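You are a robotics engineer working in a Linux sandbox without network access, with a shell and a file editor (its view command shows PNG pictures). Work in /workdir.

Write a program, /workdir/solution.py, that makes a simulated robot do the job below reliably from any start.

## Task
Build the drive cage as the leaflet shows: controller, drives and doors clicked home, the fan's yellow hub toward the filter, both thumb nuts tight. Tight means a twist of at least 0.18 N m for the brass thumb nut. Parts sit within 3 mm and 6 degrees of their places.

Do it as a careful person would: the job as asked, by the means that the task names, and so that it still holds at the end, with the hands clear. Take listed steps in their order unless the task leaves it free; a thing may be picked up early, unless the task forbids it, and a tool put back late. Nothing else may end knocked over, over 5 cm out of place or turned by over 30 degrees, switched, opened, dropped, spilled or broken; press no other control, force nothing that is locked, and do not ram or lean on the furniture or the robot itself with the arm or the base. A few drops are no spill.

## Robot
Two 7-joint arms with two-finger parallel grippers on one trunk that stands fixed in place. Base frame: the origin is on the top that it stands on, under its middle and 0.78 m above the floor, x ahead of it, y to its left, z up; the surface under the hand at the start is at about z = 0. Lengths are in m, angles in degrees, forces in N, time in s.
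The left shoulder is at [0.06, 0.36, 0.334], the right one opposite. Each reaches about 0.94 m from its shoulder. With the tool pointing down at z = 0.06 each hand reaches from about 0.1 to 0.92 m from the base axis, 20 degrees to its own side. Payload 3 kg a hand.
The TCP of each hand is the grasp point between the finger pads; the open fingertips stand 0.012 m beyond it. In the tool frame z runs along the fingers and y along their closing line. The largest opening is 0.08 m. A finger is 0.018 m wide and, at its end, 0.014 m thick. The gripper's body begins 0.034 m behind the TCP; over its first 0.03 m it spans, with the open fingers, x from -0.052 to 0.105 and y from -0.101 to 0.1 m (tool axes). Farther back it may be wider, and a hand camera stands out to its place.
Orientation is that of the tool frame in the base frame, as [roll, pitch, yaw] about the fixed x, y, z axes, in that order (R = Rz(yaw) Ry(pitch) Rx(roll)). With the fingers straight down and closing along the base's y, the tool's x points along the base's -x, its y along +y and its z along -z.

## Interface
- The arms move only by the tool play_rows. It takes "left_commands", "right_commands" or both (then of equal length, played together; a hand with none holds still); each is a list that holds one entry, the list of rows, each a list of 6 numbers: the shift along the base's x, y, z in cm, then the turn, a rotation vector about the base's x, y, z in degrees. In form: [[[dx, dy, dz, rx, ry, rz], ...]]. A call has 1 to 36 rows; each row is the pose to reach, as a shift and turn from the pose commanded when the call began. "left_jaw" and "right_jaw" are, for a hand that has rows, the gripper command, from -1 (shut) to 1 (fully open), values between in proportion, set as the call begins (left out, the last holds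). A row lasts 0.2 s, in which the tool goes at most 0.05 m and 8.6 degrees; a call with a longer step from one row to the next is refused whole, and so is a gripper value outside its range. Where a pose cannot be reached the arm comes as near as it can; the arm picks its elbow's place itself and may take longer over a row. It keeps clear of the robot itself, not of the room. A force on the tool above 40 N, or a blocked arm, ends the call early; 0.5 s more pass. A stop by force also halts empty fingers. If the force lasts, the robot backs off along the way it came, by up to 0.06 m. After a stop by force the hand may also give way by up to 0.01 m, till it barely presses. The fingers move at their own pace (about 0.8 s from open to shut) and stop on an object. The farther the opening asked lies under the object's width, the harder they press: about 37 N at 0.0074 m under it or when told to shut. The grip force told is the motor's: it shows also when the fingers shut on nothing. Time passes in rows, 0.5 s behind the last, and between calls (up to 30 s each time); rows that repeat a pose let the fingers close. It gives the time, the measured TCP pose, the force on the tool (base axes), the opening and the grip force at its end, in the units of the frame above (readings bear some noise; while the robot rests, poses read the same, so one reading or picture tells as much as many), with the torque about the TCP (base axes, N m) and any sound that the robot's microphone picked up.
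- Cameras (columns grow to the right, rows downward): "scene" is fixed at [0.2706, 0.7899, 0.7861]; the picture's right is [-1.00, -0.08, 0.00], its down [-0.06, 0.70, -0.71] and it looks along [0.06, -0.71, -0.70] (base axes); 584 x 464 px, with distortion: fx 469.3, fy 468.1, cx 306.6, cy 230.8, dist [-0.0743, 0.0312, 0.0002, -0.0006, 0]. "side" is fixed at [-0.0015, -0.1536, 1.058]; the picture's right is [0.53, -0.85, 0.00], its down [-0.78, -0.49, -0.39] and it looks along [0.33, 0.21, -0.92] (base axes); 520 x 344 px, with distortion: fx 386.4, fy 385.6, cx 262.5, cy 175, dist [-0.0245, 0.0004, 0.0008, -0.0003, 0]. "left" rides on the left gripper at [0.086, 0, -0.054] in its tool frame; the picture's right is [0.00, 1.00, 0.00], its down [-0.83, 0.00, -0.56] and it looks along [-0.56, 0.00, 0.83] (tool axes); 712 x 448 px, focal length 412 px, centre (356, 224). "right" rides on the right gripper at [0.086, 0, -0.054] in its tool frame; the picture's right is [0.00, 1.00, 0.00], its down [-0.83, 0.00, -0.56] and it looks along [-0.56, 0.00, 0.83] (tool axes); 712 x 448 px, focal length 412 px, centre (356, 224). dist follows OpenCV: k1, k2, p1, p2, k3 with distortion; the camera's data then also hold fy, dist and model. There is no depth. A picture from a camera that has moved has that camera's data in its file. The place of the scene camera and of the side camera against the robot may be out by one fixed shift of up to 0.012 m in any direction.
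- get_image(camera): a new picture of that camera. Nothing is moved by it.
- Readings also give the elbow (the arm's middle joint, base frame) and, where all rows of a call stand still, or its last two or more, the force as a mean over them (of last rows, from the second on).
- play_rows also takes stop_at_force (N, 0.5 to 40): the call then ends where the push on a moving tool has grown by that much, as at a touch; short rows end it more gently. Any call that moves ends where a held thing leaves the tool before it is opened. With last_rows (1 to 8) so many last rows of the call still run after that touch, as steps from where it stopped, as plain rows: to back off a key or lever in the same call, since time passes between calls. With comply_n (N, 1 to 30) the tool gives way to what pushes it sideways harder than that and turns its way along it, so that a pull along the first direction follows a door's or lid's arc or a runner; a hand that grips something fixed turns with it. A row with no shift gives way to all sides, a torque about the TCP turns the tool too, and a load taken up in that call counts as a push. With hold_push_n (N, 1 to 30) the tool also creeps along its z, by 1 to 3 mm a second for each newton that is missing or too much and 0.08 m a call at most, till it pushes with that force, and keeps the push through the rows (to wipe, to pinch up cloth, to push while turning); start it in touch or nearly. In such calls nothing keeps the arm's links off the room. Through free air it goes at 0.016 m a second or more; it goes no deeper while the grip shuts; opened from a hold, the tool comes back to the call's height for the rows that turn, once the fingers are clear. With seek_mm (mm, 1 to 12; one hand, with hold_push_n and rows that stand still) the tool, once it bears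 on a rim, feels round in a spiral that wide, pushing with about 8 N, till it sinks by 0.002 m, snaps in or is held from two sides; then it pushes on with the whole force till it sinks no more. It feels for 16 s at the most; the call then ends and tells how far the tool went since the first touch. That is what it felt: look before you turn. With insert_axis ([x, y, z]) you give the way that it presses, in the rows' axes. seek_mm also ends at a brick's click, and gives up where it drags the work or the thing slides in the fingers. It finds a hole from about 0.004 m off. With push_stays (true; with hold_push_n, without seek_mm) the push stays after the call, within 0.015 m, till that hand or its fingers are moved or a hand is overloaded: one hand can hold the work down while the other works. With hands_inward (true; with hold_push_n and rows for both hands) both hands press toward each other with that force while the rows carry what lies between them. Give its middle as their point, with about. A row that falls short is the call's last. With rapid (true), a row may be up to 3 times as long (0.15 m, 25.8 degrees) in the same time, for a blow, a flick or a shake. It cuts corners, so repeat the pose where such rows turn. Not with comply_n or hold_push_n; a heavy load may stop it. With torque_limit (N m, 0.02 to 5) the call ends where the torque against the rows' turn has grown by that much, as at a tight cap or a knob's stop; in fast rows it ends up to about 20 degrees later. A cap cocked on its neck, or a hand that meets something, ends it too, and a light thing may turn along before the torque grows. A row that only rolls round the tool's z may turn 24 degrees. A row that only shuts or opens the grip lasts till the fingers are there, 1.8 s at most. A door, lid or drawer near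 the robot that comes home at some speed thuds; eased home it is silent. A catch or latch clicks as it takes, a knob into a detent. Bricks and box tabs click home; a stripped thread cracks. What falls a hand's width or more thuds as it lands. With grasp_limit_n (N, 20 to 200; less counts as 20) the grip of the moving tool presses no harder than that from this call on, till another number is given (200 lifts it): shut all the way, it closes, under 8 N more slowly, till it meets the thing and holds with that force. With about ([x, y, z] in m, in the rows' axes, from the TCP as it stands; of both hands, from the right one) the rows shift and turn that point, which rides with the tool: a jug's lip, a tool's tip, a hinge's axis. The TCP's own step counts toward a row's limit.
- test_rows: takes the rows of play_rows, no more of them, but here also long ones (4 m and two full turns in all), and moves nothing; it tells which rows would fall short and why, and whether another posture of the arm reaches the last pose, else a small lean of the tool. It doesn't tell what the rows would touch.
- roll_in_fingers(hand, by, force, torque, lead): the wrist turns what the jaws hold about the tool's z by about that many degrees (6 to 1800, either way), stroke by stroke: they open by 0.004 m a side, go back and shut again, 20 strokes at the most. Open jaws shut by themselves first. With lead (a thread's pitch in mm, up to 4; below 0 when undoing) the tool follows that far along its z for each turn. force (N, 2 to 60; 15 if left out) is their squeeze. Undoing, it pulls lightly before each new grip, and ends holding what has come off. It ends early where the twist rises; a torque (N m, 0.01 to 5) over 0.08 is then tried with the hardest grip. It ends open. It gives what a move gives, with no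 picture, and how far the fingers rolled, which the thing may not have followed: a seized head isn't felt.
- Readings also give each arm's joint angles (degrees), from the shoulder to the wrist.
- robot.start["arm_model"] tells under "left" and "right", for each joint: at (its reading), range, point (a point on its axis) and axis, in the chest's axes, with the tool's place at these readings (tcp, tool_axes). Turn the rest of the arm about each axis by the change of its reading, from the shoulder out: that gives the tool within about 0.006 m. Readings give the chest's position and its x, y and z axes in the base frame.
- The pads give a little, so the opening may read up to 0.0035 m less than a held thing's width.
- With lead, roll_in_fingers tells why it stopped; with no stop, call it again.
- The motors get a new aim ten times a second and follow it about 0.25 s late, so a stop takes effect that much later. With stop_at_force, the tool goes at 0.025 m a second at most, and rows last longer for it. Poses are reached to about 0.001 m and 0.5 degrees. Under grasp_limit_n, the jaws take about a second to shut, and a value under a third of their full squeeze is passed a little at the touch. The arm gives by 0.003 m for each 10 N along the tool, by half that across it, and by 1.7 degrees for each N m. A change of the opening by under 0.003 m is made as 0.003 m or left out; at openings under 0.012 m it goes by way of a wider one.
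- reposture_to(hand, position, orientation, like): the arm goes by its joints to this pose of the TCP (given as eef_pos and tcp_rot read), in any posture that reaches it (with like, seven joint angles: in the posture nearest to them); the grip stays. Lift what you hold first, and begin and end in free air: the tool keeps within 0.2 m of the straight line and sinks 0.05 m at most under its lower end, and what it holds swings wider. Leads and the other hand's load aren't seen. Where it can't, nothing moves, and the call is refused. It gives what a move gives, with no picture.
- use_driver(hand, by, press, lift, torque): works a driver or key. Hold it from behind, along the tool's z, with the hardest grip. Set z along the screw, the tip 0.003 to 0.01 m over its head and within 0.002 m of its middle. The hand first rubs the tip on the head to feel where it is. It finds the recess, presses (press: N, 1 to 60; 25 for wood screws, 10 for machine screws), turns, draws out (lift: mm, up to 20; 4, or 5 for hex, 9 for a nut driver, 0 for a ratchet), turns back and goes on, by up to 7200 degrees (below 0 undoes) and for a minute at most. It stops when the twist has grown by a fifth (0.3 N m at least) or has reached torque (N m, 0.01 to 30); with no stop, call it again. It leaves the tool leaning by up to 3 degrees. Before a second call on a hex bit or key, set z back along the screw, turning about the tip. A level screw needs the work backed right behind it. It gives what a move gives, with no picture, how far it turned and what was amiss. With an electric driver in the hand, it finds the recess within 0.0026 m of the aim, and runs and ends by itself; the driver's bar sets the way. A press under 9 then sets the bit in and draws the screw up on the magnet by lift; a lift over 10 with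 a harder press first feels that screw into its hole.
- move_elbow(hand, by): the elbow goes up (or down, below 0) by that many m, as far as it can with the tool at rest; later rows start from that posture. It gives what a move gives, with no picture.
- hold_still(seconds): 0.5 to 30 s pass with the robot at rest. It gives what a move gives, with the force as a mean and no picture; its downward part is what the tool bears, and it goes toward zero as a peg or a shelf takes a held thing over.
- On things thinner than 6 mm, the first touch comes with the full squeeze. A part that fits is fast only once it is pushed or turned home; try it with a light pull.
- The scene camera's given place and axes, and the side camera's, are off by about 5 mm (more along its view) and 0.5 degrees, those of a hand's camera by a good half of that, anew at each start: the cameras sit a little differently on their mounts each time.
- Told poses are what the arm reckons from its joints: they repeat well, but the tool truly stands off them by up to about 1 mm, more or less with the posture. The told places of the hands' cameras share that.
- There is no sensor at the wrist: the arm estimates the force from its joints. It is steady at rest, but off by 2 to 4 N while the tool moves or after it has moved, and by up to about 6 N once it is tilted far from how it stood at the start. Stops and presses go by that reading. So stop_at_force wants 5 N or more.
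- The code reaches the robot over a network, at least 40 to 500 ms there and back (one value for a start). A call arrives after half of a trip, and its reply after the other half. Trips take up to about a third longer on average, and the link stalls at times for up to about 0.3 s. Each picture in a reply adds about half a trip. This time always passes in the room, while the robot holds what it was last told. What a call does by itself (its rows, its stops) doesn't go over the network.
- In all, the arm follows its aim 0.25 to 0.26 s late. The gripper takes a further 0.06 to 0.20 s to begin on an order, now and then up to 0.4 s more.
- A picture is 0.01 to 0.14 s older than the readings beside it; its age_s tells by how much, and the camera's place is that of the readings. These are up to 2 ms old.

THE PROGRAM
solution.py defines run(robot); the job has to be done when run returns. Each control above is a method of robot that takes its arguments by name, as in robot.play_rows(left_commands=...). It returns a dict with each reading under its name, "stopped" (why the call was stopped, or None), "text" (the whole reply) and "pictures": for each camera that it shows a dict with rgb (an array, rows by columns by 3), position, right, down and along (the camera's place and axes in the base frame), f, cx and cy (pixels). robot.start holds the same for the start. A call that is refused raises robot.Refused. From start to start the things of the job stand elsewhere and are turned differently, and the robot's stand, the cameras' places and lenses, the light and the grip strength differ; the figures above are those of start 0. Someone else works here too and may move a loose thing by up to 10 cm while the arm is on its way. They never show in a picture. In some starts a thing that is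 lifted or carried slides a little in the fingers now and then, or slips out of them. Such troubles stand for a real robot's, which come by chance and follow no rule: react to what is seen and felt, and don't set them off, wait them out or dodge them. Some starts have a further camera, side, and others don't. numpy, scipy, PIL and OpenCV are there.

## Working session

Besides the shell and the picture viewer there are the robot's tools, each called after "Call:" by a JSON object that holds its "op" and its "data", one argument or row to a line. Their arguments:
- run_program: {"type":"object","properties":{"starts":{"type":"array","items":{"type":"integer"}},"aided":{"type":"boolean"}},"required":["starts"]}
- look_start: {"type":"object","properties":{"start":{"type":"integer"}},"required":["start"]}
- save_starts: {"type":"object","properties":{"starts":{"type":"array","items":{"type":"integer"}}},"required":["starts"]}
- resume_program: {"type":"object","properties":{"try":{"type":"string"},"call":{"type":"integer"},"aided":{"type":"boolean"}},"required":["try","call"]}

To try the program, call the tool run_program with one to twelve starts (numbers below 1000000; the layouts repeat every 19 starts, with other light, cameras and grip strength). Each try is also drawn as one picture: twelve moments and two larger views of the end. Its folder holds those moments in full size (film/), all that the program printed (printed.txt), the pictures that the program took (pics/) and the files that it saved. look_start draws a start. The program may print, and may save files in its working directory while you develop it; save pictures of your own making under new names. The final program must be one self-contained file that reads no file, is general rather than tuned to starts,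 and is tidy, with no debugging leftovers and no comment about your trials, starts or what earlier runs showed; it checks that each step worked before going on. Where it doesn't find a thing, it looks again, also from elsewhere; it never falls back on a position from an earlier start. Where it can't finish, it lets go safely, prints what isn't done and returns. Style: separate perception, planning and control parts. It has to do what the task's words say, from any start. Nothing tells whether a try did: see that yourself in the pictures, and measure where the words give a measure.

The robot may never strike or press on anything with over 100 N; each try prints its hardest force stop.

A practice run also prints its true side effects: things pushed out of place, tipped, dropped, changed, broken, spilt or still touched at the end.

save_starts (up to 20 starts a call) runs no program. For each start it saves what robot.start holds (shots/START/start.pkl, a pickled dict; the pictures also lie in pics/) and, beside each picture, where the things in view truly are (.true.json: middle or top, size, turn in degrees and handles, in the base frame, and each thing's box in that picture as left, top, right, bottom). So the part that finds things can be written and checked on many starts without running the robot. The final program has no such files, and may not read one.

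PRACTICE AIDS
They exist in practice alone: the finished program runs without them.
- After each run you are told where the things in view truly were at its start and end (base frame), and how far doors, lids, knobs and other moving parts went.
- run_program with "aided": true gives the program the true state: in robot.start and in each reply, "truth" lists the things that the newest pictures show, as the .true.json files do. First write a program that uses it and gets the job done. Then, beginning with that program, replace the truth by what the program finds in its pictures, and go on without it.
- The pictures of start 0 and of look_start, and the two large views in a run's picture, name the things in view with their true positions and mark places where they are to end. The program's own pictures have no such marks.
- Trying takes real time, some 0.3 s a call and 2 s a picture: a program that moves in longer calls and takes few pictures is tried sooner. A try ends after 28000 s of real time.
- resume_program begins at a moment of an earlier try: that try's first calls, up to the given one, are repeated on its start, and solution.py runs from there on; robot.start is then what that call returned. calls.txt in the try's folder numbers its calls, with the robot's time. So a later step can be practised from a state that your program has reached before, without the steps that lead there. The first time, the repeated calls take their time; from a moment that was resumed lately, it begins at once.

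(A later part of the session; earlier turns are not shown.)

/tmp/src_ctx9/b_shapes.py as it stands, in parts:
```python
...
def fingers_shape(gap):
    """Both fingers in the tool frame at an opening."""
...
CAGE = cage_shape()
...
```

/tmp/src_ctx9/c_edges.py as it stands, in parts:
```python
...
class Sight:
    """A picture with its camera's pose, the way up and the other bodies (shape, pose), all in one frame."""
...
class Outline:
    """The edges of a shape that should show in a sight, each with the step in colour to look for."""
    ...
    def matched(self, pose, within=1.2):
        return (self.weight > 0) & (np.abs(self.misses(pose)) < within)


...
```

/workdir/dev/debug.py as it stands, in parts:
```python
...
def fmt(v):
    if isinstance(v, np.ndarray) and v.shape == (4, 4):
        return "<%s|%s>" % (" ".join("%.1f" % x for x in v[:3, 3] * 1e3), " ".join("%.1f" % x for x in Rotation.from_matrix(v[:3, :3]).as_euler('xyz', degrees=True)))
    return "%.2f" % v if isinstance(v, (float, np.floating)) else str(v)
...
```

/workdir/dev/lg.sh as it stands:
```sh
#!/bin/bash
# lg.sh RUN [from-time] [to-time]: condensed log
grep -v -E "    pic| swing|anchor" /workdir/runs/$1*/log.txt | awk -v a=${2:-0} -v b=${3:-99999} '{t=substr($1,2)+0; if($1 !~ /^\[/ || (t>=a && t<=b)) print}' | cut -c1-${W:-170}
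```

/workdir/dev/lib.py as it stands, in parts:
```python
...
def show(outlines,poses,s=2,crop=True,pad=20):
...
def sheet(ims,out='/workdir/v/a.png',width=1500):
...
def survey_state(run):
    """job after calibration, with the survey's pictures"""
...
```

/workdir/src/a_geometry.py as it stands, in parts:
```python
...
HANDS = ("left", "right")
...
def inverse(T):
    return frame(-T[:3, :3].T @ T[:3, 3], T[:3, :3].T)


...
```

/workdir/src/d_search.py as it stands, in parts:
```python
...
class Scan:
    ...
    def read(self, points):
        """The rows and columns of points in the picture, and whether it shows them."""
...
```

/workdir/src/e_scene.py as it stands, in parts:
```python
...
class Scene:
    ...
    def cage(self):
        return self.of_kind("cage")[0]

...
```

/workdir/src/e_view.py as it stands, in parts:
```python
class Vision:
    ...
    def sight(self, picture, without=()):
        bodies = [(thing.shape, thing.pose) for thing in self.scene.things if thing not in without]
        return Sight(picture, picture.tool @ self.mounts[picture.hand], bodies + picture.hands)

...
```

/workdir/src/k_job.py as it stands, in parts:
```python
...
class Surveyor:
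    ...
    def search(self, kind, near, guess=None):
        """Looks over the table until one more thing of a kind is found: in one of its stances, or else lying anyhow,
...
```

```bash
cd /workdir; W=200 dev/lg.sh 038_start37 170 640 | grep -v "=== fill" | grep -v "no room" | head -90
```

```text
[174 330]   tumbled <526.4 -147.3 12.0|-0.1 -62.1 20.7> 3.19 0.36 253 <526.9 -147.0 10.7|10.5 -67.1 13.5> 30.00
[174 330]   tumbled <525.5 -147.4 9.9|170.5 -76.8 -144.4> -0.17 0.34 232 <525.8 -147.6 9.8|-84.3 -81.9 110.6> 30.00
[174 330]   tumbled <526.9 -147.9 9.8|-174.1 -50.6 -166.3> 3.07 0.27 193 <526.4 -147.9 8.5|-163.8 -60.9 -174.2> 30.00
[174 331]   tumbled <527.5 -146.2 10.9|-163.5 -28.5 -172.4> -1.52 0.31 176 <526.6 -147.8 7.4|-172.1 -21.2 -168.6> 30.00
[174 331]   tumbled <524.5 -151.1 19.1|145.9 -54.0 -120.8> 4.22 0.32 192 <524.1 -148.5 10.0|164.2 -61.4 -141.1> 30.00
[174 331]   tumbled <521.4 -140.9 9.6|173.4 -74.4 -144.0> -7.78 0.25 178 <523.7 -144.7 6.4|144.7 -73.8 -111.8> 30.00
[174 332]   tumbled <523.9 -140.7 12.3|1.3 -66.6 22.0> -3.03 0.37 261 <527.3 -145.5 8.3|-53.1 -80.4 76.1> 30.00
[174 332]   tumbled <528.1 -148.7 13.4|0.5 -25.3 10.6> -3.54 0.33 242 <528.2 -147.0 6.4|-1.8 -35.9 14.5> 30.00
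[174 332]   tumbled <523.8 -145.2 18.1|179.7 -72.9 -152.6> 7.23 0.41 286 <527.7 -144.8 12.5|-138.7 -84.5 160.8> 30.00
[174 333]   tumbled <525.4 -148.9 20.0|13.1 -46.3 8.1> -1.94 0.36 250 <528.0 -146.8 10.4|8.9 -47.9 11.6> 30.00
[174 333] fallen door <526.8 -149.8 11.0|99.2 -89.8 -77.9> (0.4067071133186595, 286, np.float64(0.07234372887984733)) <527.7 -144.8 12.5|-138.7 -84.5 160.8>
[174 333]       truth door err [-1.2  0.2 -0. ] yaw -157.0 tilt 90
[185 338] track drive 0.88 300 <0.1 0.7 -0.0|0.2 0.3 0.1>
[185 338]       truth drive err [-0.1  0.1 -0. ] yaw -53.0 tilt 0
[194 345] found door 0.40 <523.1 -146.0 9.9|100.4 -88.1 -78.1>
[194 351] track door 0.66 225 <1.1 -0.0 0.7|-1.1 0.3 1.8>
[206 358] track door 0.53 190 <0.0 -2.1 0.1|0.3 0.0 -0.0>
[215 366]   tumbled <524.9 -148.8 13.1|4.5 -66.4 14.4> 0.75 0.39 258 <525.3 -148.8 6.4|21.1 -83.6 -1.1> 30.00
[215 366]   tumbled <524.8 -148.6 10.2|-174.5 -56.6 -162.7> 3.12 0.28 181 <525.1 -148.9 7.7|-164.8 -61.0 -171.9> 30.00
[215 366]   tumbled <525.9 -147.6 9.3|172.8 -84.0 -149.7> -5.20 0.30 203 <525.7 -146.3 10.3|-107.3 -76.6 132.6> 30.00
[215 367]   tumbled <525.5 -147.4 12.0|0.4 -39.8 17.9> -0.76 0.37 264 <526.1 -148.2 6.9|4.3 -62.2 12.4> 30.00
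[215 367]   tumbled <525.2 -146.7 11.3|-164.3 -34.3 -173.5> 5.84 0.34 214 <524.8 -148.6 9.0|-168.1 -39.6 -172.3> 30.00
[215 367]   tumbled <524.5 -149.7 15.8|93.0 -79.6 -71.8> 8.93 0.47 336 <523.1 -148.5 11.4|105.8 -88.1 -83.8> 30.00
[215 367]   tumbled <523.5 -147.3 17.6|162.9 -66.1 -139.0> 9.59 0.26 181 <525.3 -147.5 12.0|166.6 -72.4 -143.3> 30.00
[215 367]   tumbled <529.0 -155.0 10.6|159.5 -86.1 -138.3> -11.56 0.35 248 <526.0 -148.0 2.6|94.7 -83.2 -76.9> 30.00
[215 367]   tumbled <524.2 -146.0 20.5|27.0 -56.8 -5.0> -0.54 0.30 220 <527.2 -147.0 12.0|14.0 -57.4 7.2> 30.00
[215 367]   tumbled <521.7 -140.5 8.9|-176.4 -71.0 -153.6> -4.15 0.27 191 <523.3 -146.2 7.4|143.1 -74.8 -113.7> 30.00
[215 367] fallen door <523.2 -148.2 11.0|98.3 -89.9 -76.8> (0.4702026572462631, 336, np.float64(0.0893390695815064)) <523.1 -148.5 11.4|105.8 -88.1 -83.8>
[215 367]       truth door err [-4.8  1.8  0. ] yaw -157.0 tilt 90
[215 367]       truth door err [-4.8  1.8  0. ] yaw -157.0 tilt 90
[228 373] found nut 0.66 <300.6 -425.6 16.9|1.1 -0.2 3.9>
[228 373] track nut 0.91 67 <-0.3 -3.2 -2.3|-1.0 0.2 -1.8>
[228 373]       truth nut err [-1.5  5.3  7.5] yaw -23.0 tilt 0
[228 375]     cage 0.22 <338.2 30.5 -0.5|-0.0 -0.0 -89.9> 
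[228 375]     leaflet 0.52 <649.4 143.2 0.0|-0.0 0.0 -89.4> 
[228 375]     bar 0.60 <460.3 -255.5 19.0|0.1 0.1 90.3> err [ 0.3 -0.5  0. ] yaw -90.0 tilt 0
[228 375]     door 0.58 <548.9 -240.9 19.0|-67.4 -89.9 170.9> err [-2.1  2.1  8. ] yaw -75.0 tilt 90
[228 375]     door 0.72 <464.8 64.3 10.8|104.6 -89.9 -112.7> err [-0.2  0.3 -0.2] yaw 174.0 tilt 90
[228 375]     door 0.56 <156.5 -52.0 10.9|113.8 -89.8 -170.3> err [-0.5 -0.  -0.1] yaw 125.0 tilt 90
[228 375]     controller 0.83 <358.1 310.6 63.1|0.0 0.2 -52.5> err [ 0.1 -0.4  0.1] yaw -53.0 tilt 1
[228 375]     filter 0.77 <335.4 340.3 71.9|0.3 0.3 -53.1> err [-0.6  0.3 -0.1] yaw -53.0 tilt 0
[228 375]     drive 0.88 <430.9 216.1 58.0|0.1 -0.1 -52.5> err [-0.1  0.1 -0. ] yaw -53.0 tilt 0
[228 375]     drive 0.76 <375.5 287.9 58.0|0.0 0.2 -52.9> err [-0.5 -0.1 -0. ] yaw -53.0 tilt 0
[228 375]     drive 0.72 <393.6 264.0 57.9|-0.1 0.4 -52.5> err [-0.4  0.  -0.1] yaw -53.0 tilt 0
[228 375]     drive 0.62 <411.9 240.0 57.9|-0.1 0.3 -52.5> err [-0.1 -0.  -0.1] yaw -53.0 tilt 0
[228 375]     fan 0.74 <253.6 -345.4 43.0|0.2 0.0 -93.1> err [-0.4  0.6 -0. ] yaw -95.0 tilt 0
[228 375]     nut 0.56 <433.9 -105.2 6.4|0.1 -0.1 -1.8> err [-0.1 -0.2 -0.6] yaw -142.0 tilt 0
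[228 375]     door 0.53 <523.2 -148.2 11.0|98.3 -89.9 -76.8> err [-4.8  1.8  0. ] yaw -157.0 tilt 90
[228 375]     nut 0.91 <300.5 -428.7 14.5|0.1 -0.0 2.1> err [-1.5  5.3  7.5] yaw -23.0 tilt 0
[228 375]     drive rest 0.64 <382.7 278.4 -1.3|-0.0 0.0 -52.7> 
[228 375]     fan rest 0.56 <260.4 -268.8 -0.5|0.0 -0.1 -95.6> 
[228 375]     bar rest 0.62 <439.5 -255.0 -0.6|-0.0 -0.2 -90.0> 
[238 379] facing controller [(np.int64(480), np.int64(15))]
[238 379] pick controller left <358.1 310.6 63.1|0.0 0.2 -52.5> hold <0.0 0.0 46.0|-180.0 24.0 90.0> 0.02
[244 382] track controller 0.79 114 <0.6 0.4 -0.0|-0.0 -0.5 -0.3>
[244 382]       truth controller err [ 0.9 -0.6  0. ] yaw -53.0 tilt 1
[248 385] track controller 0.73 212 <-0.1 -0.1 0.0|-0.0 0.0 0.2>
[248 385]       truth controller err [ 0.7 -0.6  0.1] yaw -53.0 tilt 1
[256 387]  grip 7.60 8.00 [ 0.7  4.9 -1.4]
[265 394]  observer <336.8 -64.9 326.9|-179.9 20.7 -90.1>
[265 407]  held 0.66 308 <-0.5 -3.5 1.4|-1.5 0.1 0.9>
[265 407]       truth controller err [-3.2 -0.4  1. ] yaw -90.0 tilt 0
[275 414]  held 0.53 192 <0.2 -0.5 -1.2|2.0 -0.1 0.5>
[275 414]       truth controller err [-3.8 -0.   0.2] yaw -91.0 tilt 2
[275 414]  miss 4.03 <0.3 -0.9 -1.4|2.1 -0.2 0.4>
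[279 418]  held 0.65 324 <0.3 0.1 -1.2|1.2 0.0 0.2>
[279 418]       truth controller err [-4.2 -0.6 -0.8] yaw -91.0 tilt 1
[279 418]  miss 2.43 <-0.1 -0.3 -1.3|1.1 0.1 0.1>
[287 423]  lowered 34.40 33.00 0.00 [-1.3  4.   3.2]
[292 429]  check None None
[299 435]  check None None
[309 442]  check None None
[315 448]  check (0.6321717123774867, 269) <0.4 -0.2 2.8|0.4 -0.1 0.1>
[315 448]       truth controller err [-1.9  0.3 -1.5] yaw -90.0 tilt 0
[329 454]    ! play_rows stopped in row 17 (left hand): FORCE (line) {'heard': 'snap'} [0.4 2.1 0.6] [ 0.4 -0.9  0.5]
[329 454]  pressed 20.00 0.68 [0.4 2.1 0.6] 1
[333 457]  check (0.852938997441267, 76) <-0.1 -0.1 1.1|0.1 -0.1 -0.1>
[333 457]       truth controller err [-1.9  0.3 -0.5] yaw -90.0 tilt 0
[333 458] pick drive left <411.9 240.0 57.9|-0.1 0.3 -52.5> hold <0.0 0.0 43.0|-180.0 0.0 -90.0> 0.01
[339 461] track drive 0.83 135 <0.8 1.1 0.1|0.2 -0.3 1.1>
[339 461]       truth drive err [1.2 0.  0. ] yaw -53.0 tilt 0
[343 465] track drive 0.67 245 <0.0 -0.1 -0.0|-0.0 -0.1 0.2>
[343 465]       truth drive err [ 1.1 -0.1 -0. ] yaw -53.0 tilt 0
[352 468]  grip 6.60 7.00 [3.5 2.5 1.7]
[362 475]  observer <336.9 -87.7 327.1|-179.9 20.9 -90.0>
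[362 481]  held 0.58 295 <0.7 -4.5 2.6|0.3 -1.6 0.1>
[362 481]       truth drive err [-4.3 -1.5  2.9] yaw -90.0 tilt 0
[373 489]  held 0.55 238 <0.5 0.4 -0.6|0.2 -0.2 -0.0>
[373 489]       truth drive err [-3.5 -2.1  1.9] yaw -90.0 tilt 2
[373 489]  miss 1.01 <0.6 0.4 -0.6|0.1 -0.0 -0.2>
```

```bash
cd /workdir; for s in 31 33 34; do echo == $s; W=220 dev/lg.sh 038_start$s | grep -B4 -A3 -E "above 40|passed 40|40 N" | head -24; done
```

```text
== 31
[431 558]  miss 0.85 <-0.3 -0.1 -0.2|-0.3 0.4 0.2>
[438 563]  lowered 32.91 32.00 0.00 [ 0.8 -0.3  0.8]
[442 566]  check (0.9146904876331378, 256) <-0.4 -0.5 2.5|-0.3 0.2 0.6>
[442 566]       truth drive err [-0.3  0.1 -1.6] yaw -90.0 tilt 0
[454 569]    ! play_rows stopped in row 15 (left hand): the force on the tool passed its limit at 40 N (the readings are from after the stop); the commanded pose is now the measured one {'heard': 'snap'} [ 0.7 -1.9  1.3]
[454 569]  pressed 20.00 0.68 [ 0.7 -1.9  1.3] 1
[459 573]  check (0.9111690820372401, 230) <-0.4 -0.3 1.4|-0.1 0.3 0.4>
[459 573]       truth drive err [-0.3  0.1 -0.6] yaw -90.0 tilt 0
== 33
[333 467]  miss 0.53 <-0.3 0.3 0.0|0.0 -0.0 0.2>
[340 472]  lowered 21.72 21.00 0.00 [ 0.3  1.6 -0.3]
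[344 475]  check (0.9698503564022861, 298) <-0.4 0.1 2.1|-0.2 0.1 0.6>
[344 475]       truth drive err [ 0.4  0.4 -1.3] yaw -90.0 tilt 0
[355 478]    ! play_rows stopped in row 16 (left hand): the force on the tool passed its limit at 40 N (the readings are from after the stop); the commanded pose is now the measured one {'heard': 'snap'} [0.  1.5 0.6] [ 
[355 478]  pressed 20.00 0.76 [0.  1.5 0.6] 1
[358 482]  check (0.9726864604249282, 266) <-0.1 0.0 1.1|0.1 -0.0 0.4>
[358 482]       truth drive err [ 0.4  0.4 -0.3] yaw -90.0 tilt 0
== 34
[1848 1140]  check (0.8850491716331841, 131) <-0.2 -0.1 4.6|-0.7 -0.1 -0.2>
[1848 1140]       truth nut err [ 0.2  0.2 -4.1] yaw 52.0 tilt 0
[1920 1165]    ! roll_in_fingers  {'fingers rolled': 900.0, 'strokes': 7} [ 0.1  0.6 -0.1] [ 1.4 -1.1  0.2]
[1920 1165]  roll  None <362.2 -19.5 161.1|-178.7 0.3 -136.0>
[1946 1177]    ! roll_in_fingers the force on the tool passed its limit at 40 N (the readings are from after the stop); the commanded pose is now the measured one {'fingers rolled': 270.0, 'strokes': 3} [-0.1 -0.1  0.1] 
[1946 1177]  roll  the force on the tool passed its limit at 40 N (the readings are from after the stop); the commanded pose is now the measured one <363.1 -16.5 161.6|-178.5 1.3 -132.6>
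[1977 1193]    ! roll_in_fingers  {'fingers rolled': 410.0, 'strokes': 4} [-0.3 -0.1  0. ] [1.6 0.9 0.3]
[1977 1193]  roll  None <361.4 -20.8 159.7|-179.1 2.1 177.0>
[2001 1205]    ! play_rows stopped in row 10 (right hand): the torque grew by the amount asked; the commanded pose is now the measured one  [-0.2 -0.1  0. ] [-0.3  0.5 -0.6]
```

```bash
cd /workdir; W=200 dev/lg.sh 038_start37 0 130 | grep -v tumbled | head -40; for s in 22 31 33 34 35 36; do W=200 dev/lg.sh 038_start$s 0 130 | grep -E "mount| cage" | head -3; done; cat dev/lib.py; cat dev/t_survey.py
```

```text
[21 29] extent [[-0.03  0.82]
[72 57] mount left <-1.9 -1.3 0.1|-0.0 0.0 0.1> cage <339.6 29.7 -0.6|-0.0 -0.0 -90.0>
[72 62] mount right <3.0 -0.9 -1.2|0.1 -0.2 -0.1> cage <336.8 31.2 -0.3|0.0 0.0 -89.8>
[72 169] facing controller [(np.int64(204), np.int64(2348))]
[72 170] facing controller [(np.int64(2263), np.int64(171))]
[72 257] facing fan [(np.int64(99), np.int64(7))]
[72 266]     cage 0.22 <338.2 30.5 -0.5|-0.0 -0.0 -89.9> 
[72 266]     leaflet 0.52 <649.4 143.2 0.0|-0.0 0.0 -89.4> 
[72 266]     bar 0.60 <460.3 -255.5 19.0|0.1 0.1 90.3> err [ 0.3 -0.5  0. ] yaw -90.0 tilt 0
[72 266]     door 0.58 <548.9 -240.9 19.0|-67.4 -89.9 170.9> err [-2.1  2.1  8. ] yaw -75.0 tilt 90
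[72 266]     door 0.72 <464.8 64.3 10.8|104.6 -89.9 -112.7> err [-0.2  0.3 -0.2] yaw 174.0 tilt 90
[72 266]     door 0.56 <156.5 -52.0 10.9|113.8 -89.8 -170.3> err [-0.5 -0.  -0.1] yaw 125.0 tilt 90
[72 266]     door 0.54 <526.8 -149.8 11.0|99.2 -89.8 -77.9> err [-1.2  0.2 -0. ] yaw -157.0 tilt 90
[72 266]     controller 0.51 <358.4 309.6 63.0|-0.0 -0.6 -51.7> err [ 0.4 -1.4  0. ] yaw -53.0 tilt 1
[72 266]     filter 0.77 <335.4 340.3 71.9|0.3 0.3 -53.1> err [-0.6  0.3 -0.1] yaw -53.0 tilt 0
[72 266]     drive 0.54 <430.3 215.8 58.0|-0.1 -0.4 -52.6> err [-0.7 -0.2 -0. ] yaw -53.0 tilt 0
[72 266]     drive 0.76 <375.5 287.9 58.0|0.0 0.2 -52.9> err [-0.5 -0.1 -0. ] yaw -53.0 tilt 0
[72 266]     drive 0.72 <393.6 264.0 57.9|-0.1 0.4 -52.5> err [-0.4  0.  -0.1] yaw -53.0 tilt 0
[72 266]     drive 0.62 <411.9 240.0 57.9|-0.1 0.3 -52.5> err [-0.1 -0.  -0.1] yaw -53.0 tilt 0
[72 266]     fan 0.51 <253.4 -343.4 43.0|-0.2 -0.0 -95.7> err [-0.6  2.6  0. ] yaw -95.0 tilt 0
[72 266]     nut 0.52 <301.8 -431.9 14.5|0.0 0.0 4.5> err [-0.2  2.1  7.5] yaw -23.0 tilt 0
[72 266]     nut 0.56 <433.9 -105.2 6.4|0.1 -0.1 -1.8> err [-0.1 -0.2 -0.6] yaw -142.0 tilt 0
[108 278] track controller 0.83 317 <-1.0 0.5 0.0|0.0 0.7 -0.8>
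[108 278]       truth controller err [ 0.1 -0.4  0.1] yaw -53.0 tilt 1
[117 282] track fan 0.74 187 <2.0 0.3 -0.0|0.4 0.1 2.6>
[126 293] fallen fan <253.6 -345.4 43.0|0.2 0.0 -93.1> (0.44514365672657374, 253, np.float64(0.04266723185596757)) <248.9 -344.4 35.0|-0.8 2.4 84.9>
[126 293]       truth fan err [-0.4  0.6 -0. ] yaw -95.0 tilt 0
[65 64] mount left <0.7 -1.3 0.2|0.1 0.2 -0.1> cage <289.5 -19.7 -0.5|-0.0 0.0 -89.9>
[65 67] mount right <0.2 1.4 2.5|0.2 -0.0 -0.1> cage <289.9 -19.9 -0.3|-0.0 0.0 -90.1>
[65 271]     cage 0.48 <289.7 -19.8 -0.4|-0.0 0.0 -90.0> 
[58 58] mount left <1.1 -0.5 -3.3|0.1 -0.1 -0.3> cage <289.6 130.1 -0.8|-0.0 -0.0 -90.0>
[58 59] mount right <1.4 2.2 -1.6|0.2 0.1 -0.3> cage <289.6 129.9 -0.4|-0.0 -0.0 -90.1>
[58 266]     cage 0.40 <289.6 130.0 -0.6|-0.0 -0.0 -90.0> 
[61 58] mount left <1.3 -3.0 2.3|0.3 -0.1 -0.3> cage <290.4 30.5 -0.2|-0.0 0.0 -89.9>
[61 63] mount right <0.2 0.3 3.1|0.1 0.2 -0.5> cage <290.5 30.3 -0.4|0.0 0.0 -90.0>
[61 260]     cage 0.42 <290.4 30.4 -0.3|-0.0 0.0 -90.0> 
[63 60] mount left <0.2 1.0 5.6|0.1 -0.1 -0.1> cage <340.3 79.9 -0.5|0.0 -0.0 -90.0>
[63 61] mount right <0.7 1.3 -2.7|-0.1 -0.1 0.0> cage <340.1 80.2 -0.4|-0.0 -0.0 -90.1>
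[63 255]     cage 0.46 <340.2 80.1 -0.4|-0.0 -0.0 -90.0> 
[61 59] mount left <0.0 0.1 2.1|0.2 0.2 0.0> cage <339.9 30.1 -0.3|-0.0 -0.0 -89.9>
[61 60] mount right <-2.8 0.6 2.3|0.1 0.3 -0.3> cage <339.9 30.4 -0.4|-0.0 0.0 -90.1>
[61 241]     cage 0.45 <339.9 30.3 -0.4|-0.0 -0.0 -90.0> 
[65 59] mount left <-0.9 -1.8 -3.3|-0.2 0.1 -0.1> cage <340.0 30.1 -0.9|-0.0 -0.0 -90.0>
[65 64] mount right <-1.3 -3.0 -1.7|-0.1 -0.0 -0.2> cage <340.0 29.4 -0.6|-0.0 -0.0 -90.0>
[65 258]     cage 0.41 <340.0 29.7 -0.7|-0.0 -0.0 -90.0> 
import glob, pickle, json, sys, os, time, tempfile
for _f in sorted(glob.glob('/workdir/src/*.py')): exec(compile(open(_f).read(), _f, 'exec'), globals())
_cwd=os.getcwd(); os.chdir(tempfile.mkdtemp()); exec(compile(open('/workdir/dev/debug.py').read(),'debug','exec'),globals()); os.chdir(_cwd)
DEV['log']=sys.stdout
def log_before(): pass
class Still:
    class Refused(Exception): pass
    def __init__(s,start): s.start=start
def folder(run): return sorted(glob.glob('/workdir/runs/%s*'%run))[0]
_R={}
def records(run):
    if run not in _R: _R[run]=dev_records(folder(run))
    return _R[run]
def job_at(run,t=None,n=None):
    """the Job as it was at robot time t, or when picture n was taken"""
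    R=records(run); j=Job(Still(pickle.load(open(folder(run)+'/start.pkl','rb')))); DEV['job']=j
    s=[r for r in R if r[0]=='picture' and r[1]==n][0][-1] if n else min([r[1] for r in R if r[0]=='state'][::-1],key=lambda s:abs(s['t']-t))
    dev_restore(j,s,True); return j
def picture(run,n,greys=None):
    R=records(run); _,_,d,hand,tool,gap,robot,truth,s=[r for r in R if r[0]=='picture' and r[1]==n][0]
    o=s['arms'][1-HANDS.index(hand)]; d=dict(d,rgb=cv2.imdecode(d['png'],1))
    p=Picture(d,hand,tool,gap,[(fingers_shape(gap),tool),(fingers_shape(o['gap']),o['tool']),(PALM_SHAPE,o['tool'])],robot); p.truth=truth; p.n=n
    if greys is None: greys=[r for r in R if r[0]=='picture'][-1][-1]['greys']
    if greys: p.balance(greys[hand])
    return p
def upright(im): return cv2.rotate(im,cv2.ROTATE_180)
def to8(rgb,gamma=1.4): return np.ascontiguousarray((255*np.clip(rgb/255,0,1)**(1/gamma)).astype(np.uint8)[...,::-1])
def plain(p,s=.7):
    im=cv2.resize(upright(to8(p.rgb)),None,fx=s,fy=s,interpolation=cv2.INTER_AREA); cv2.putText(im,'%d %s'%(p.n,p.hand),(4,14),0,.45,(0,255,255)); return im
def show(outlines,poses,s=2,crop=True,pad=20):
    o=outlines[0]; im=cv2.resize(to8(o.sight.picture.rgb,1.5),None,fx=s,fy=s,interpolation=cv2.INTER_CUBIC); al=[]
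    for o,T in zip(outlines,poses):
        px=o.pixels(T); m=o.matched(T); al.append(px)
        for u,g in zip((px+.5)*s-.5,m): cv2.circle(im,tuple(np.round(u*8).astype(int)),8,(0,255,255) if g else (255,0,255),-1,cv2.LINE_AA,3)
    al=np.vstack(al)
    if crop and len(al):
        lo=np.maximum((al.min(0)-pad)*s,0).astype(int); hi=((al.max(0)+pad)*s).astype(int); im=im[lo[1]:hi[1],lo[0]:hi[0]]
    return upright(im)
def crop(p,sight,point,half=60,s=3):
    u=p.project(carry(inverse(sight.camera),point)); x,y=np.clip(u,half,p.size-half).astype(int)
    im=upright(cv2.resize(to8(p.rgb[y-half:y+half,x-half:x+half],1.5),None,fx=s,fy=s,interpolation=cv2.INTER_CUBIC)); cv2.putText(im,'%d %s'%(p.n,p.hand),(4,14),0,.45,(0,255,255)); return im
def sheet(ims,out='/workdir/v/a.png',width=1500):
    rows=[];cur=[];w=0
    for i in ims:
        if w+i.shape[1]>width and cur: rows.append(cur);cur=[];w=0
        cur.append(i[:,:width]);w+=i.shape[1]
    rows.append(cur); R=[]; width=max(sum(i.shape[1] for i in r) for r in rows)
    for r in rows:
        H=max(i.shape[0] for i in r); x=np.hstack([cv2.copyMakeBorder(i,0,H-i.shape[0],0,0,0) for i in r]); R.append(cv2.copyMakeBorder(x,0,0,0,width-x.shape[1],0))
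    if os.path.exists(out): os.remove(out)
    cv2.imwrite(out,np.vstack(R))
def draw_boxes(im,B,proj,col=(0,255,255)):
    sg=np.array(list(itertools.product((-1,1),repeat=3)))
    for c,A,h in zip(B.centres,B.axes,B.halves):
        X=c+(sg*h)@A.T
        for i in range(8):
            for j in range(i):
                if np.abs(sg[i]-sg[j]).sum()==2:
                    u,ok=proj(X[i]+np.linspace(0,1,8)[:,None]*(X[j]-X[i])); u=u[ok]
                    if len(u)>1: cv2.polylines(im,[np.round(u).astype(np.int32)],False,col,1,cv2.LINE_AA)
def ortho_sheet(sc,things,res=.0025):
    x,y=np.meshgrid(np.arange(.9,-.08,-res),np.arange(.8,-.7,-res),indexing='ij'); X=np.stack([x,y,0*x],-1); im=np.zeros(x.shape+(3,),np.uint8); best=np.full(x.shape,9.)
    for s in sc:
        p=s.sight.picture; l=carry(s.to_camera,X); px=p.project(l); at,seen=s.read(X); ok=p.shows(px)&(s.reach[at]>0); d=np.linalg.norm(X[...,:2]-s.sight.camera[:2,3],axis=-1); m=ok&(d<best); best[m]=d[m]
        im[m]=np.clip(p.rgb[at][m]*1.3,0,255)[:,::-1]
    for t in things:
        c=carry(t.pose,t.shape.corners); u=np.c_[(.8-c[:,1])/res,(.9-c[:,0])/res].astype(np.int32); cv2.polylines(im,[cv2.convexHull(u)],True,(255,0,255),1); cv2.putText(im,'%s%.2f'%(t.kind[:2],t.merit),tuple(int(w) for w in u.min(0)),0,.38,(0,255,255))
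    return im

def match_truth(things,truth):
    out=[]; seen=[]
    for t in truth:
        if t['name'] in TRUE_NAMES.values() and not any(o['name']==t['name'] and np.allclose(o['centre'],t['centre'],atol=.003) for o in seen): seen.append(t)
    left=list(seen)
    for th in things:
        if th.kind not in TRUE_NAMES: continue
        c=[t for t in left if t['name']==TRUE_NAMES[th.kind] and np.linalg.norm(th.pose[:3,3]-t['centre'])<.008]
        if c: left.remove(c[0]); out.append('%s%.2f'%(th.kind[:2],th.merit))
        else: out.append('FALSE-%s%.2f(%d,%d,%d|%d)'%(th.kind,th.merit,*(th.pose[:3,3]*1e3),tilt_of(th.pose)))
    return ' '.join(out+['MISS-%s(%d,%d,%d|%d)'%(t['name'].split()[-1],*(np.array(t['centre'])*1e3),t['tilt']) for t in left])
def survey_state(run):
    """job after calibration, with the survey's pictures"""
    R=records(run); P=[r for r in R if r[0]=='picture']
    lines=open(folder(run)+'/log.txt').read().split('mount left')[0]; n=lines.count('    pic ')
    j=job_at(run,n=n); ps=[picture(run,i+1,j.vision.greys) for i in range(n)]
    for a in j.arms:
        own=[p for p in ps[:8] if p.hand==a.hand][:4]
        j.vision.told[a.hand]=a.mount; f=j.vision.fingers[a.hand]=copy.copy(own[0]); f.rgb=np.mean([p.rgb for p in own],axis=0)
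    k=lines.split('extent')[0].count('    pic ')
    j.vision.calibrate(ps[k:]); _R.clear()
    return j,ps
exec(open('/workdir/dev/lib.py').read())
import resource
DEV['log']=open('/dev/null','w')
for run in sys.argv[1:]:
    t0=time.process_time()
    j,ps=survey_state(run); j.scene.extent=((-0.05, 0.85), (-0.72, 0.75)); j.scene.extent=table_extent(j.vision.scans(ps[:8]),j.scene.cage.pose[:2,3],j.scene.extent); sc=j.vision.scans(ps); need=[p.kind for p in j.places]
    for kind in SEARCH_ORDER: j.vision.discover(sc,kind,need.count(kind))
    old=[t.merit for t in j.scene.things]
    for t in j.scene.things:
        if t.kind in SEARCH_ORDER: j.vision.polish(t,ps)
    print(run,len(ps),match_truth(j.scene.things,[t for p in ps for t in p.truth]),'| %.0fs %dMB'%(time.process_time()-t0,resource.getrusage(0).ru_maxrss//1024),flush=True)
    del j,ps,sc
```

```bash
cd /workdir; cat src/c_edges.py
```

```text
# ======================================================================================
# Perception
# ======================================================================================

def table_colour(rgb):
    """The raw colour of the grey that fills most of a picture."""
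    pixels = np.asarray(rgb, float)[::4, ::4].reshape(-1, 3)
    level = pixels.mean(1)
    neutral = pixels[(np.ptp(pixels, axis=1) < 0.3 * level) & (level > 0.6 * np.median(level))]
    return np.median(neutral if len(neutral) > 200 else pixels, axis=0)


class Picture:
    """A hand camera's picture, with the pose and opening of the hand that took it. `hands` are the bodies
    (shape, pose) of both hands at that time, and `robot` the corners of all boxes of the robot that hide the view."""

    def __init__(self, data, hand, tool, gap, hands=(), robot=()):
        self.hand, self.tool, self.gap, self.hands, self.robot = hand, tool, gap, list(hands), list(robot)
        self.focal, self.centre = data["f"], np.array([data["cx"], data["cy"]]) - 0.5
        self.rgb = cv2.GaussianBlur(np.asarray(data["rgb"], np.float32), (0, 0), 0.6)
        self.size = np.array(self.rgb.shape[1::-1])

    def balance(self, grey):
        """Makes `grey`, the table's colour in this camera, show as TABLE_GREY, and evens out the arms' shadows."""
        rgb = self.rgb * np.float32(TABLE_GREY / grey)
        small = cv2.resize(rgb, None, fx=1 / 8, fy=1 / 8, interpolation=cv2.INTER_AREA)
        level = small.mean(2)
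        plain = ((np.ptp(small, axis=2) < 0.12 * level) & (level > 55) & (level < 165)).astype(np.float32)
        light, share = (cv2.GaussianBlur(w, (0, 0), 5) + 0.05 for w in (plain * level / TABLE_GREY, plain))
        self.rgb = rgb / cv2.resize(light / share, rgb.shape[1::-1])[..., None]

    def project(self, points):
        """Pixels of points in the camera's frame."""
        return self.focal * points[..., :2] / np.maximum(points[..., 2:], 1e-4) + self.centre

    def rays(self, pixels):
        flat = (np.asarray(pixels, float) - self.centre) / self.focal
        return unit(np.concatenate([flat, np.ones(flat.shape[:-1] + (1,))], -1))

    def shows(self, pixels, border=0):
        return np.all((pixels >= border) & (pixels <= self.size - 1 - border), axis=-1)


class Sight:
    """A picture with its camera's pose, the way up and the other bodies (shape, pose), all in one frame."""

    def __init__(self, picture, camera, others=(), up=(0.0, 0.0, 1.0)):
        self.picture, self.camera, self.others, self.up = picture, camera, list(others), np.array(up)

    def render(self, bodies, pixels):
        """Distance, body, solid and expected colour at each pixel; what hits no body shows the table."""
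        rays = self.picture.rays(pixels) @ self.camera[:3, :3].T
        depth, body, solid = np.full(len(rays), np.inf), np.full(len(rays), -1), np.full(len(rays), -1)
        colour = np.full((len(rays), 3), TABLE_GREY)
        for index, (shape, pose) in enumerate(bodies):
            origin, local = carry(inverse(pose), self.camera[:3, 3]), rays @ pose[:3, :3]
            to_centre = shape.centre - origin
            near = np.flatnonzero(to_centre @ to_centre - np.maximum(local @ to_centre, 0) ** 2 <= shape.radius ** 2)
            if not len(near):
                continue
            distance, which, normal = shape.cast(origin, local[near])
            hit = distance < depth[near]
            upward = normal[hit] @ (self.up @ pose[:3, :3])
            palette = np.array([COLOURS[s.colour] for s in shape.solids], float)
            colour[near[hit]] = palette[which[hit]] * (0.5 + 0.5 * np.clip(upward, -0.2, 1))[:, None]
            depth[near[hit]], body[near[hit]], solid[near[hit]] = distance[hit], index, which[hit]
        return depth, body, solid, colour


class Outline:
    """The edges of a shape that should show in a sight, each with the step in colour to look for."""

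    LEAST_STEP = 26.0

    def __init__(self, shape, pose, sight):
        self.sight = sight
        picture, to_camera = sight.picture, inverse(sight.camera) @ pose
        eye = inverse(to_camera)[:3, 3]
        view = unit(shape.points - eye)
        facing_a, facing_b = (np.sum(side * view, 1) < 0 for side in (shape.side_a, shape.side_b))
        outward = unit(np.cross(shape.tangents, view))
        outward *= np.sign(np.sum(outward * (shape.side_a + shape.side_b), 1))[:, None]
        rounding = shape.bevels[:, None] * (outward - shape.side_a - shape.side_b)
        contour = facing_a != facing_b
        points = shape.points + np.where(contour[:, None], rounding, 0)
        local = carry(to_camera, points)
        ids = np.flatnonzero((contour | (facing_a & facing_b & (shape.bevels < 0.4 * MM))) & (local[:, 2] > 0.02)
                             & (np.abs(np.sum(view * shape.tangents, 1)) < 0.97)
                             & picture.shows(picture.project(local), 4))
        sharp = carry(to_camera, shape.points[ids])
        pixels = picture.project(sharp)
        along = unit(picture.project(sharp + 1e-4 * shape.tangents[ids] @ to_camera[:3, :3].T) - pixels)
        across = along[:, ::-1] * [1, -1]
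        depth, body, solid, colour = (
            a.reshape((4, len(ids)) + a.shape[1:]) for a in sight.render(
                [(shape, pose)] + sight.others, np.vstack([pixels + k * across for k in (-1.6, -0.05, 0.05, 1.6)])))
        distance = np.linalg.norm(sharp, axis=1)
        own = (body == 0) & (solid == shape.owners[ids]) & (np.abs(depth - distance) < 2 * MM)
        hidden = ((body != 0) & (depth < distance - 2 * MM)).any(0)
        step = colour[3] - colour[0]
        strength = np.linalg.norm(step, axis=1)
        keep = (own[1] | own[2]) & ~hidden & (strength > self.LEAST_STEP) & (
            np.sum((colour[2] - colour[1]) * step, 1) > 0.5 * strength ** 2)
        self.ids, self.points, self.across = ids[keep], points[ids[keep]], across[keep]
        self.direction, self.strength = unit(step[keep]).astype(np.float32), strength[keep]
        self.colours = np.array([s.colour for s in shape.solids])[shape.owners[self.ids]]
        edges = shape.owners[self.ids] * 10000 + shape.faces[self.ids] @ [100, 1]
        _, edge, counts = np.unique(edges, return_inverse=True, return_counts=True)
        self.share = 1 / np.maximum(1, counts[edge] / 4)  # points of one edge share its errors
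        self.found = self.weight = None

    def pixels(self, pose):
        return self.sight.picture.project(carry(inverse(self.sight.camera) @ pose, self.points))

    def search(self, pose, radius):
        """Finds each edge point in the picture, within `radius` pixels across the edge."""
        pixels = self.pixels(pose)
        self.found, self.weight = pixels, np.zeros(len(pixels))
        if not len(pixels):
            return
        offsets = np.arange(-radius - 1.5, radius + 1.51, 0.5)
        line = pixels[:, None] + offsets[:, None] * self.across[:, None]
        profile = 0
        for k in (-1.5, 0, 1.5):
            at = (line + k * self.across[:, None, ::-1] * [1, -1]).astype(np.float32)
            profile = profile + cv2.remap(self.sight.picture.rgb, at[..., 0], at[..., 1], cv2.INTER_CUBIC,
                                          borderMode=cv2.BORDER_REPLICATE) / 3
        level = np.einsum("nsc,nc->ns", profile, self.direction)
        slope = level[:, 4:] - level[:, :-4]
        left, middle, right = slope[:, :-2], slope[:, 1:-1], slope[:, 2:]
        places = offsets[3:-3]
        merit = np.minimum(middle / self.strength[:, None], 0.6) * np.exp(-0.5 * (places / radius) ** 2)
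        merit[(middle < left) | (middle <= right) | (middle < 7)] = 0
        rows, best = np.arange(len(pixels)), merit.argmax(1)
        a, b, c = left[rows, best], middle[rows, best], right[rows, best]
        offset = places[best] + 0.25 * np.clip((c - a) / np.maximum(2 * b - a - c, 1e-6), -1, 1)
        self.found = pixels + offset[:, None] * self.across
        self.weight = np.where(merit[rows, best] > 0, np.clip(b / 30, 0, 1) ** 2, 0)

    def misses(self, pose):
        return np.sum((self.found - self.pixels(pose)) * self.across, 1)

    def equations(self, pose, scale):
        """Misses in pixels, their robust weights, the points, and how a shift of a point changes its miss."""
        world, camera = carry(pose, self.points), self.sight.camera
        local = carry(inverse(camera), world)
        depth = np.maximum(local[:, 2:], 1e-3)
        pull = np.c_[self.across, -np.sum(self.across * local[:, :2], 1) / depth[:, 0]] * self.sight.picture.focal / depth
        miss = self.misses(pose)
        weight = self.weight * self.share / (1 + (miss / scale) ** 2) ** 2 / max(0.5, scale / 2) ** 2
        return miss, weight, world, pull @ camera[:3, :3].T

    def matched(self, pose, within=1.2):
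        return (self.weight > 0) & (np.abs(self.misses(pose)) < within)


class Fit:
    """A fitted pose, the number of edge points that the pictures bear out, and their share: each colour counts."""

    def __init__(self, pose, outlines):
        self.pose, self.outlines = pose, outlines
        matched = np.concatenate([o.matched(pose) for o in outlines])
        colours = np.concatenate([o.colours for o in outlines])
        weights = np.minimum(1, np.concatenate([o.strength for o in outlines]) / 80) ** 2
        totals = np.array([(weights * (colours == c)).sum() for c in np.unique(colours)])
        shares = np.array([(weights * matched * (colours == c)).sum() for c in np.unique(colours)]) / totals
        self.count = int(matched.sum())
        self.support = float(np.average(shares, weights=np.sqrt(totals))) if len(totals) else 0.0


def fit_pose(shape, pose, sights, slack, radii=(6, 3, 2), axes=np.eye(3)):
    """Fits a pose to the sights' edges. `slack` is how far it may be off: three shifts in mm and three turns
    in degrees, along `axes`."""
    prior, both = pose, np.kron(np.eye(2), axes)
    stiffness = both @ np.diag(1 / np.r_[np.array(slack[:3]) * MM, np.radians(slack[3:])] ** 2) @ both.T
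    outlines = []
    for radius in radii:
        outlines = [Outline(shape, pose, sight) for sight in sights]
        for outline in outlines:
            outline.search(pose, radius)
        for scale in (radius, radius / 2, radius / 2, radius / 2.5):
            information = stiffness.copy()
            drive = stiffness @ np.r_[prior[:3, 3] - pose[:3, 3], rotation_vector(prior[:3, :3] @ pose[:3, :3].T)]
            for outline in outlines:
                miss, weight, world, pull = outline.equations(pose, scale)
                rows = np.c_[pull, np.cross(world - pose[:3, 3], pull)]
                information += rows.T @ (rows * weight[:, None])
                drive += rows.T @ (miss * weight)
            step = np.linalg.solve(information, drive)
            pose = frame(pose[:3, 3] + step[:3], twist(step)[:3, :3] @ pose[:3, :3])
    return Fit(pose, outlines)


def fit_mount(mount, told, fingers, sights=(), cage=np.eye(4), radii=(5, 3, 2, 2)):
    """Fits where a camera sits on its hand, from a picture of the fingers and from sights of the cage.
    Returns the mount and the cage's pose."""
    stiffness = np.diag(1 / np.r_[[4 * MM] * 3, np.radians([0.4] * 3), [0.1, 0.1, 1.0 * MM],
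                                  np.radians([0.15, 0.15, 30])] ** 2)
    level = shift(*cage[:2, 3]) @ turn("z", heading(cage))
    for radius in radii:
        own = Outline(fingers_shape(fingers.gap), np.eye(4), Sight(fingers, mount, up=(0, 0, -1)))
        views = [Outline(CAGE, cage, Sight(s.picture, s.picture.tool @ mount, s.others)) for s in sights]
        for outline in [own] + views:
            outline.search(np.eye(4) if outline is own else cage, radius)
        for scale in (radius, radius / 2, radius / 2, radius / 2.5):
            information = stiffness.copy()
            drive = stiffness @ np.concatenate([
                np.r_[a[:3, 3] - b[:3, 3], rotation_vector(a[:3, :3] @ b[:3, :3].T)]
                for a, b in ((told, mount), (level, cage))])
            for outline in [own] + views:
                on_cage = outline is not own
                tool = outline.sight.picture.tool if on_cage else np.eye(4)
                outline.sight.camera = tool @ mount
                miss, weight, world, pull = outline.equations(cage if on_cage else np.eye(4), scale)
                lever = np.cross(world - outline.sight.camera[:3, 3], pull)
                rows = np.c_[-pull @ tool[:3, :3], -lever @ tool[:3, :3],
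                             on_cage * np.c_[pull, np.cross(world - cage[:3, 3], pull)]]
                weight = weight * (0.03 if on_cage else 1.0)  # the arm's own errors enter the cage's views
                information += rows.T @ (rows * weight[:, None])
                drive += rows.T @ (miss * weight)
            step = np.linalg.solve(information, drive)
            mount, cage = (frame(T[:3, 3] + s[:3], twist(s)[:3, :3] @ T[:3, :3])
                           for T, s in ((mount, step[:6]), (cage, step[6:])))
    return mount, cage
```

```bash
cd /workdir; cat > dev/t_mount.py <<'E'
# t_mount.py RUN: the fingers' fit and the cage views
exec(open('/workdir/dev/lib.py').read())
run=sys.argv[1]; j,ps=survey_state(run); ims=[]
for h in HANDS:
    f=j.vision.fingers[h]; m=j.vision.mounts[h]
    o=Outline(fingers_shape(f.gap),np.eye(4),Sight(f,m,up=(0,0,-1))); o.search(np.eye(4),3)
    print(h,fmt(inverse(j.vision.told[h])@m),o.matched(np.eye(4)).mean(),j.vision.greys[h])
    ims.append(show([o],[np.eye(4)],s=2))
for p in ps[8:]:
    o=Outline(CAGE,j.scene.cage.pose,j.vision.sight(p,[j.scene.cage])); o.search(j.scene.cage.pose,3)
    if p.n in (9,10,13,14,15): ims.append(show([o],[j.scene.cage.pose],s=1.6))
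sheet(ims)
E
OMP_NUM_THREADS=1 python3 dev/t_mount.py 038_start37
```

```text
[0 2] mount left <-1.9 -1.3 0.1|-0.0 0.0 0.1> cage <339.6 29.7 -0.6|-0.0 -0.0 -90.0>
[0 3] mount right <3.0 -0.9 -1.2|0.1 -0.2 -0.1> cage <336.8 31.2 -0.3|0.0 0.0 -89.8>
left <-1.9 -1.3 0.1|-0.0 0.0 0.1> 1.0 [109.01 117.58 124.62]
right <3.0 -0.9 -1.2|0.1 -0.2 -0.1> 0.7941176470588235 [115.1  122.38 127.07]
```

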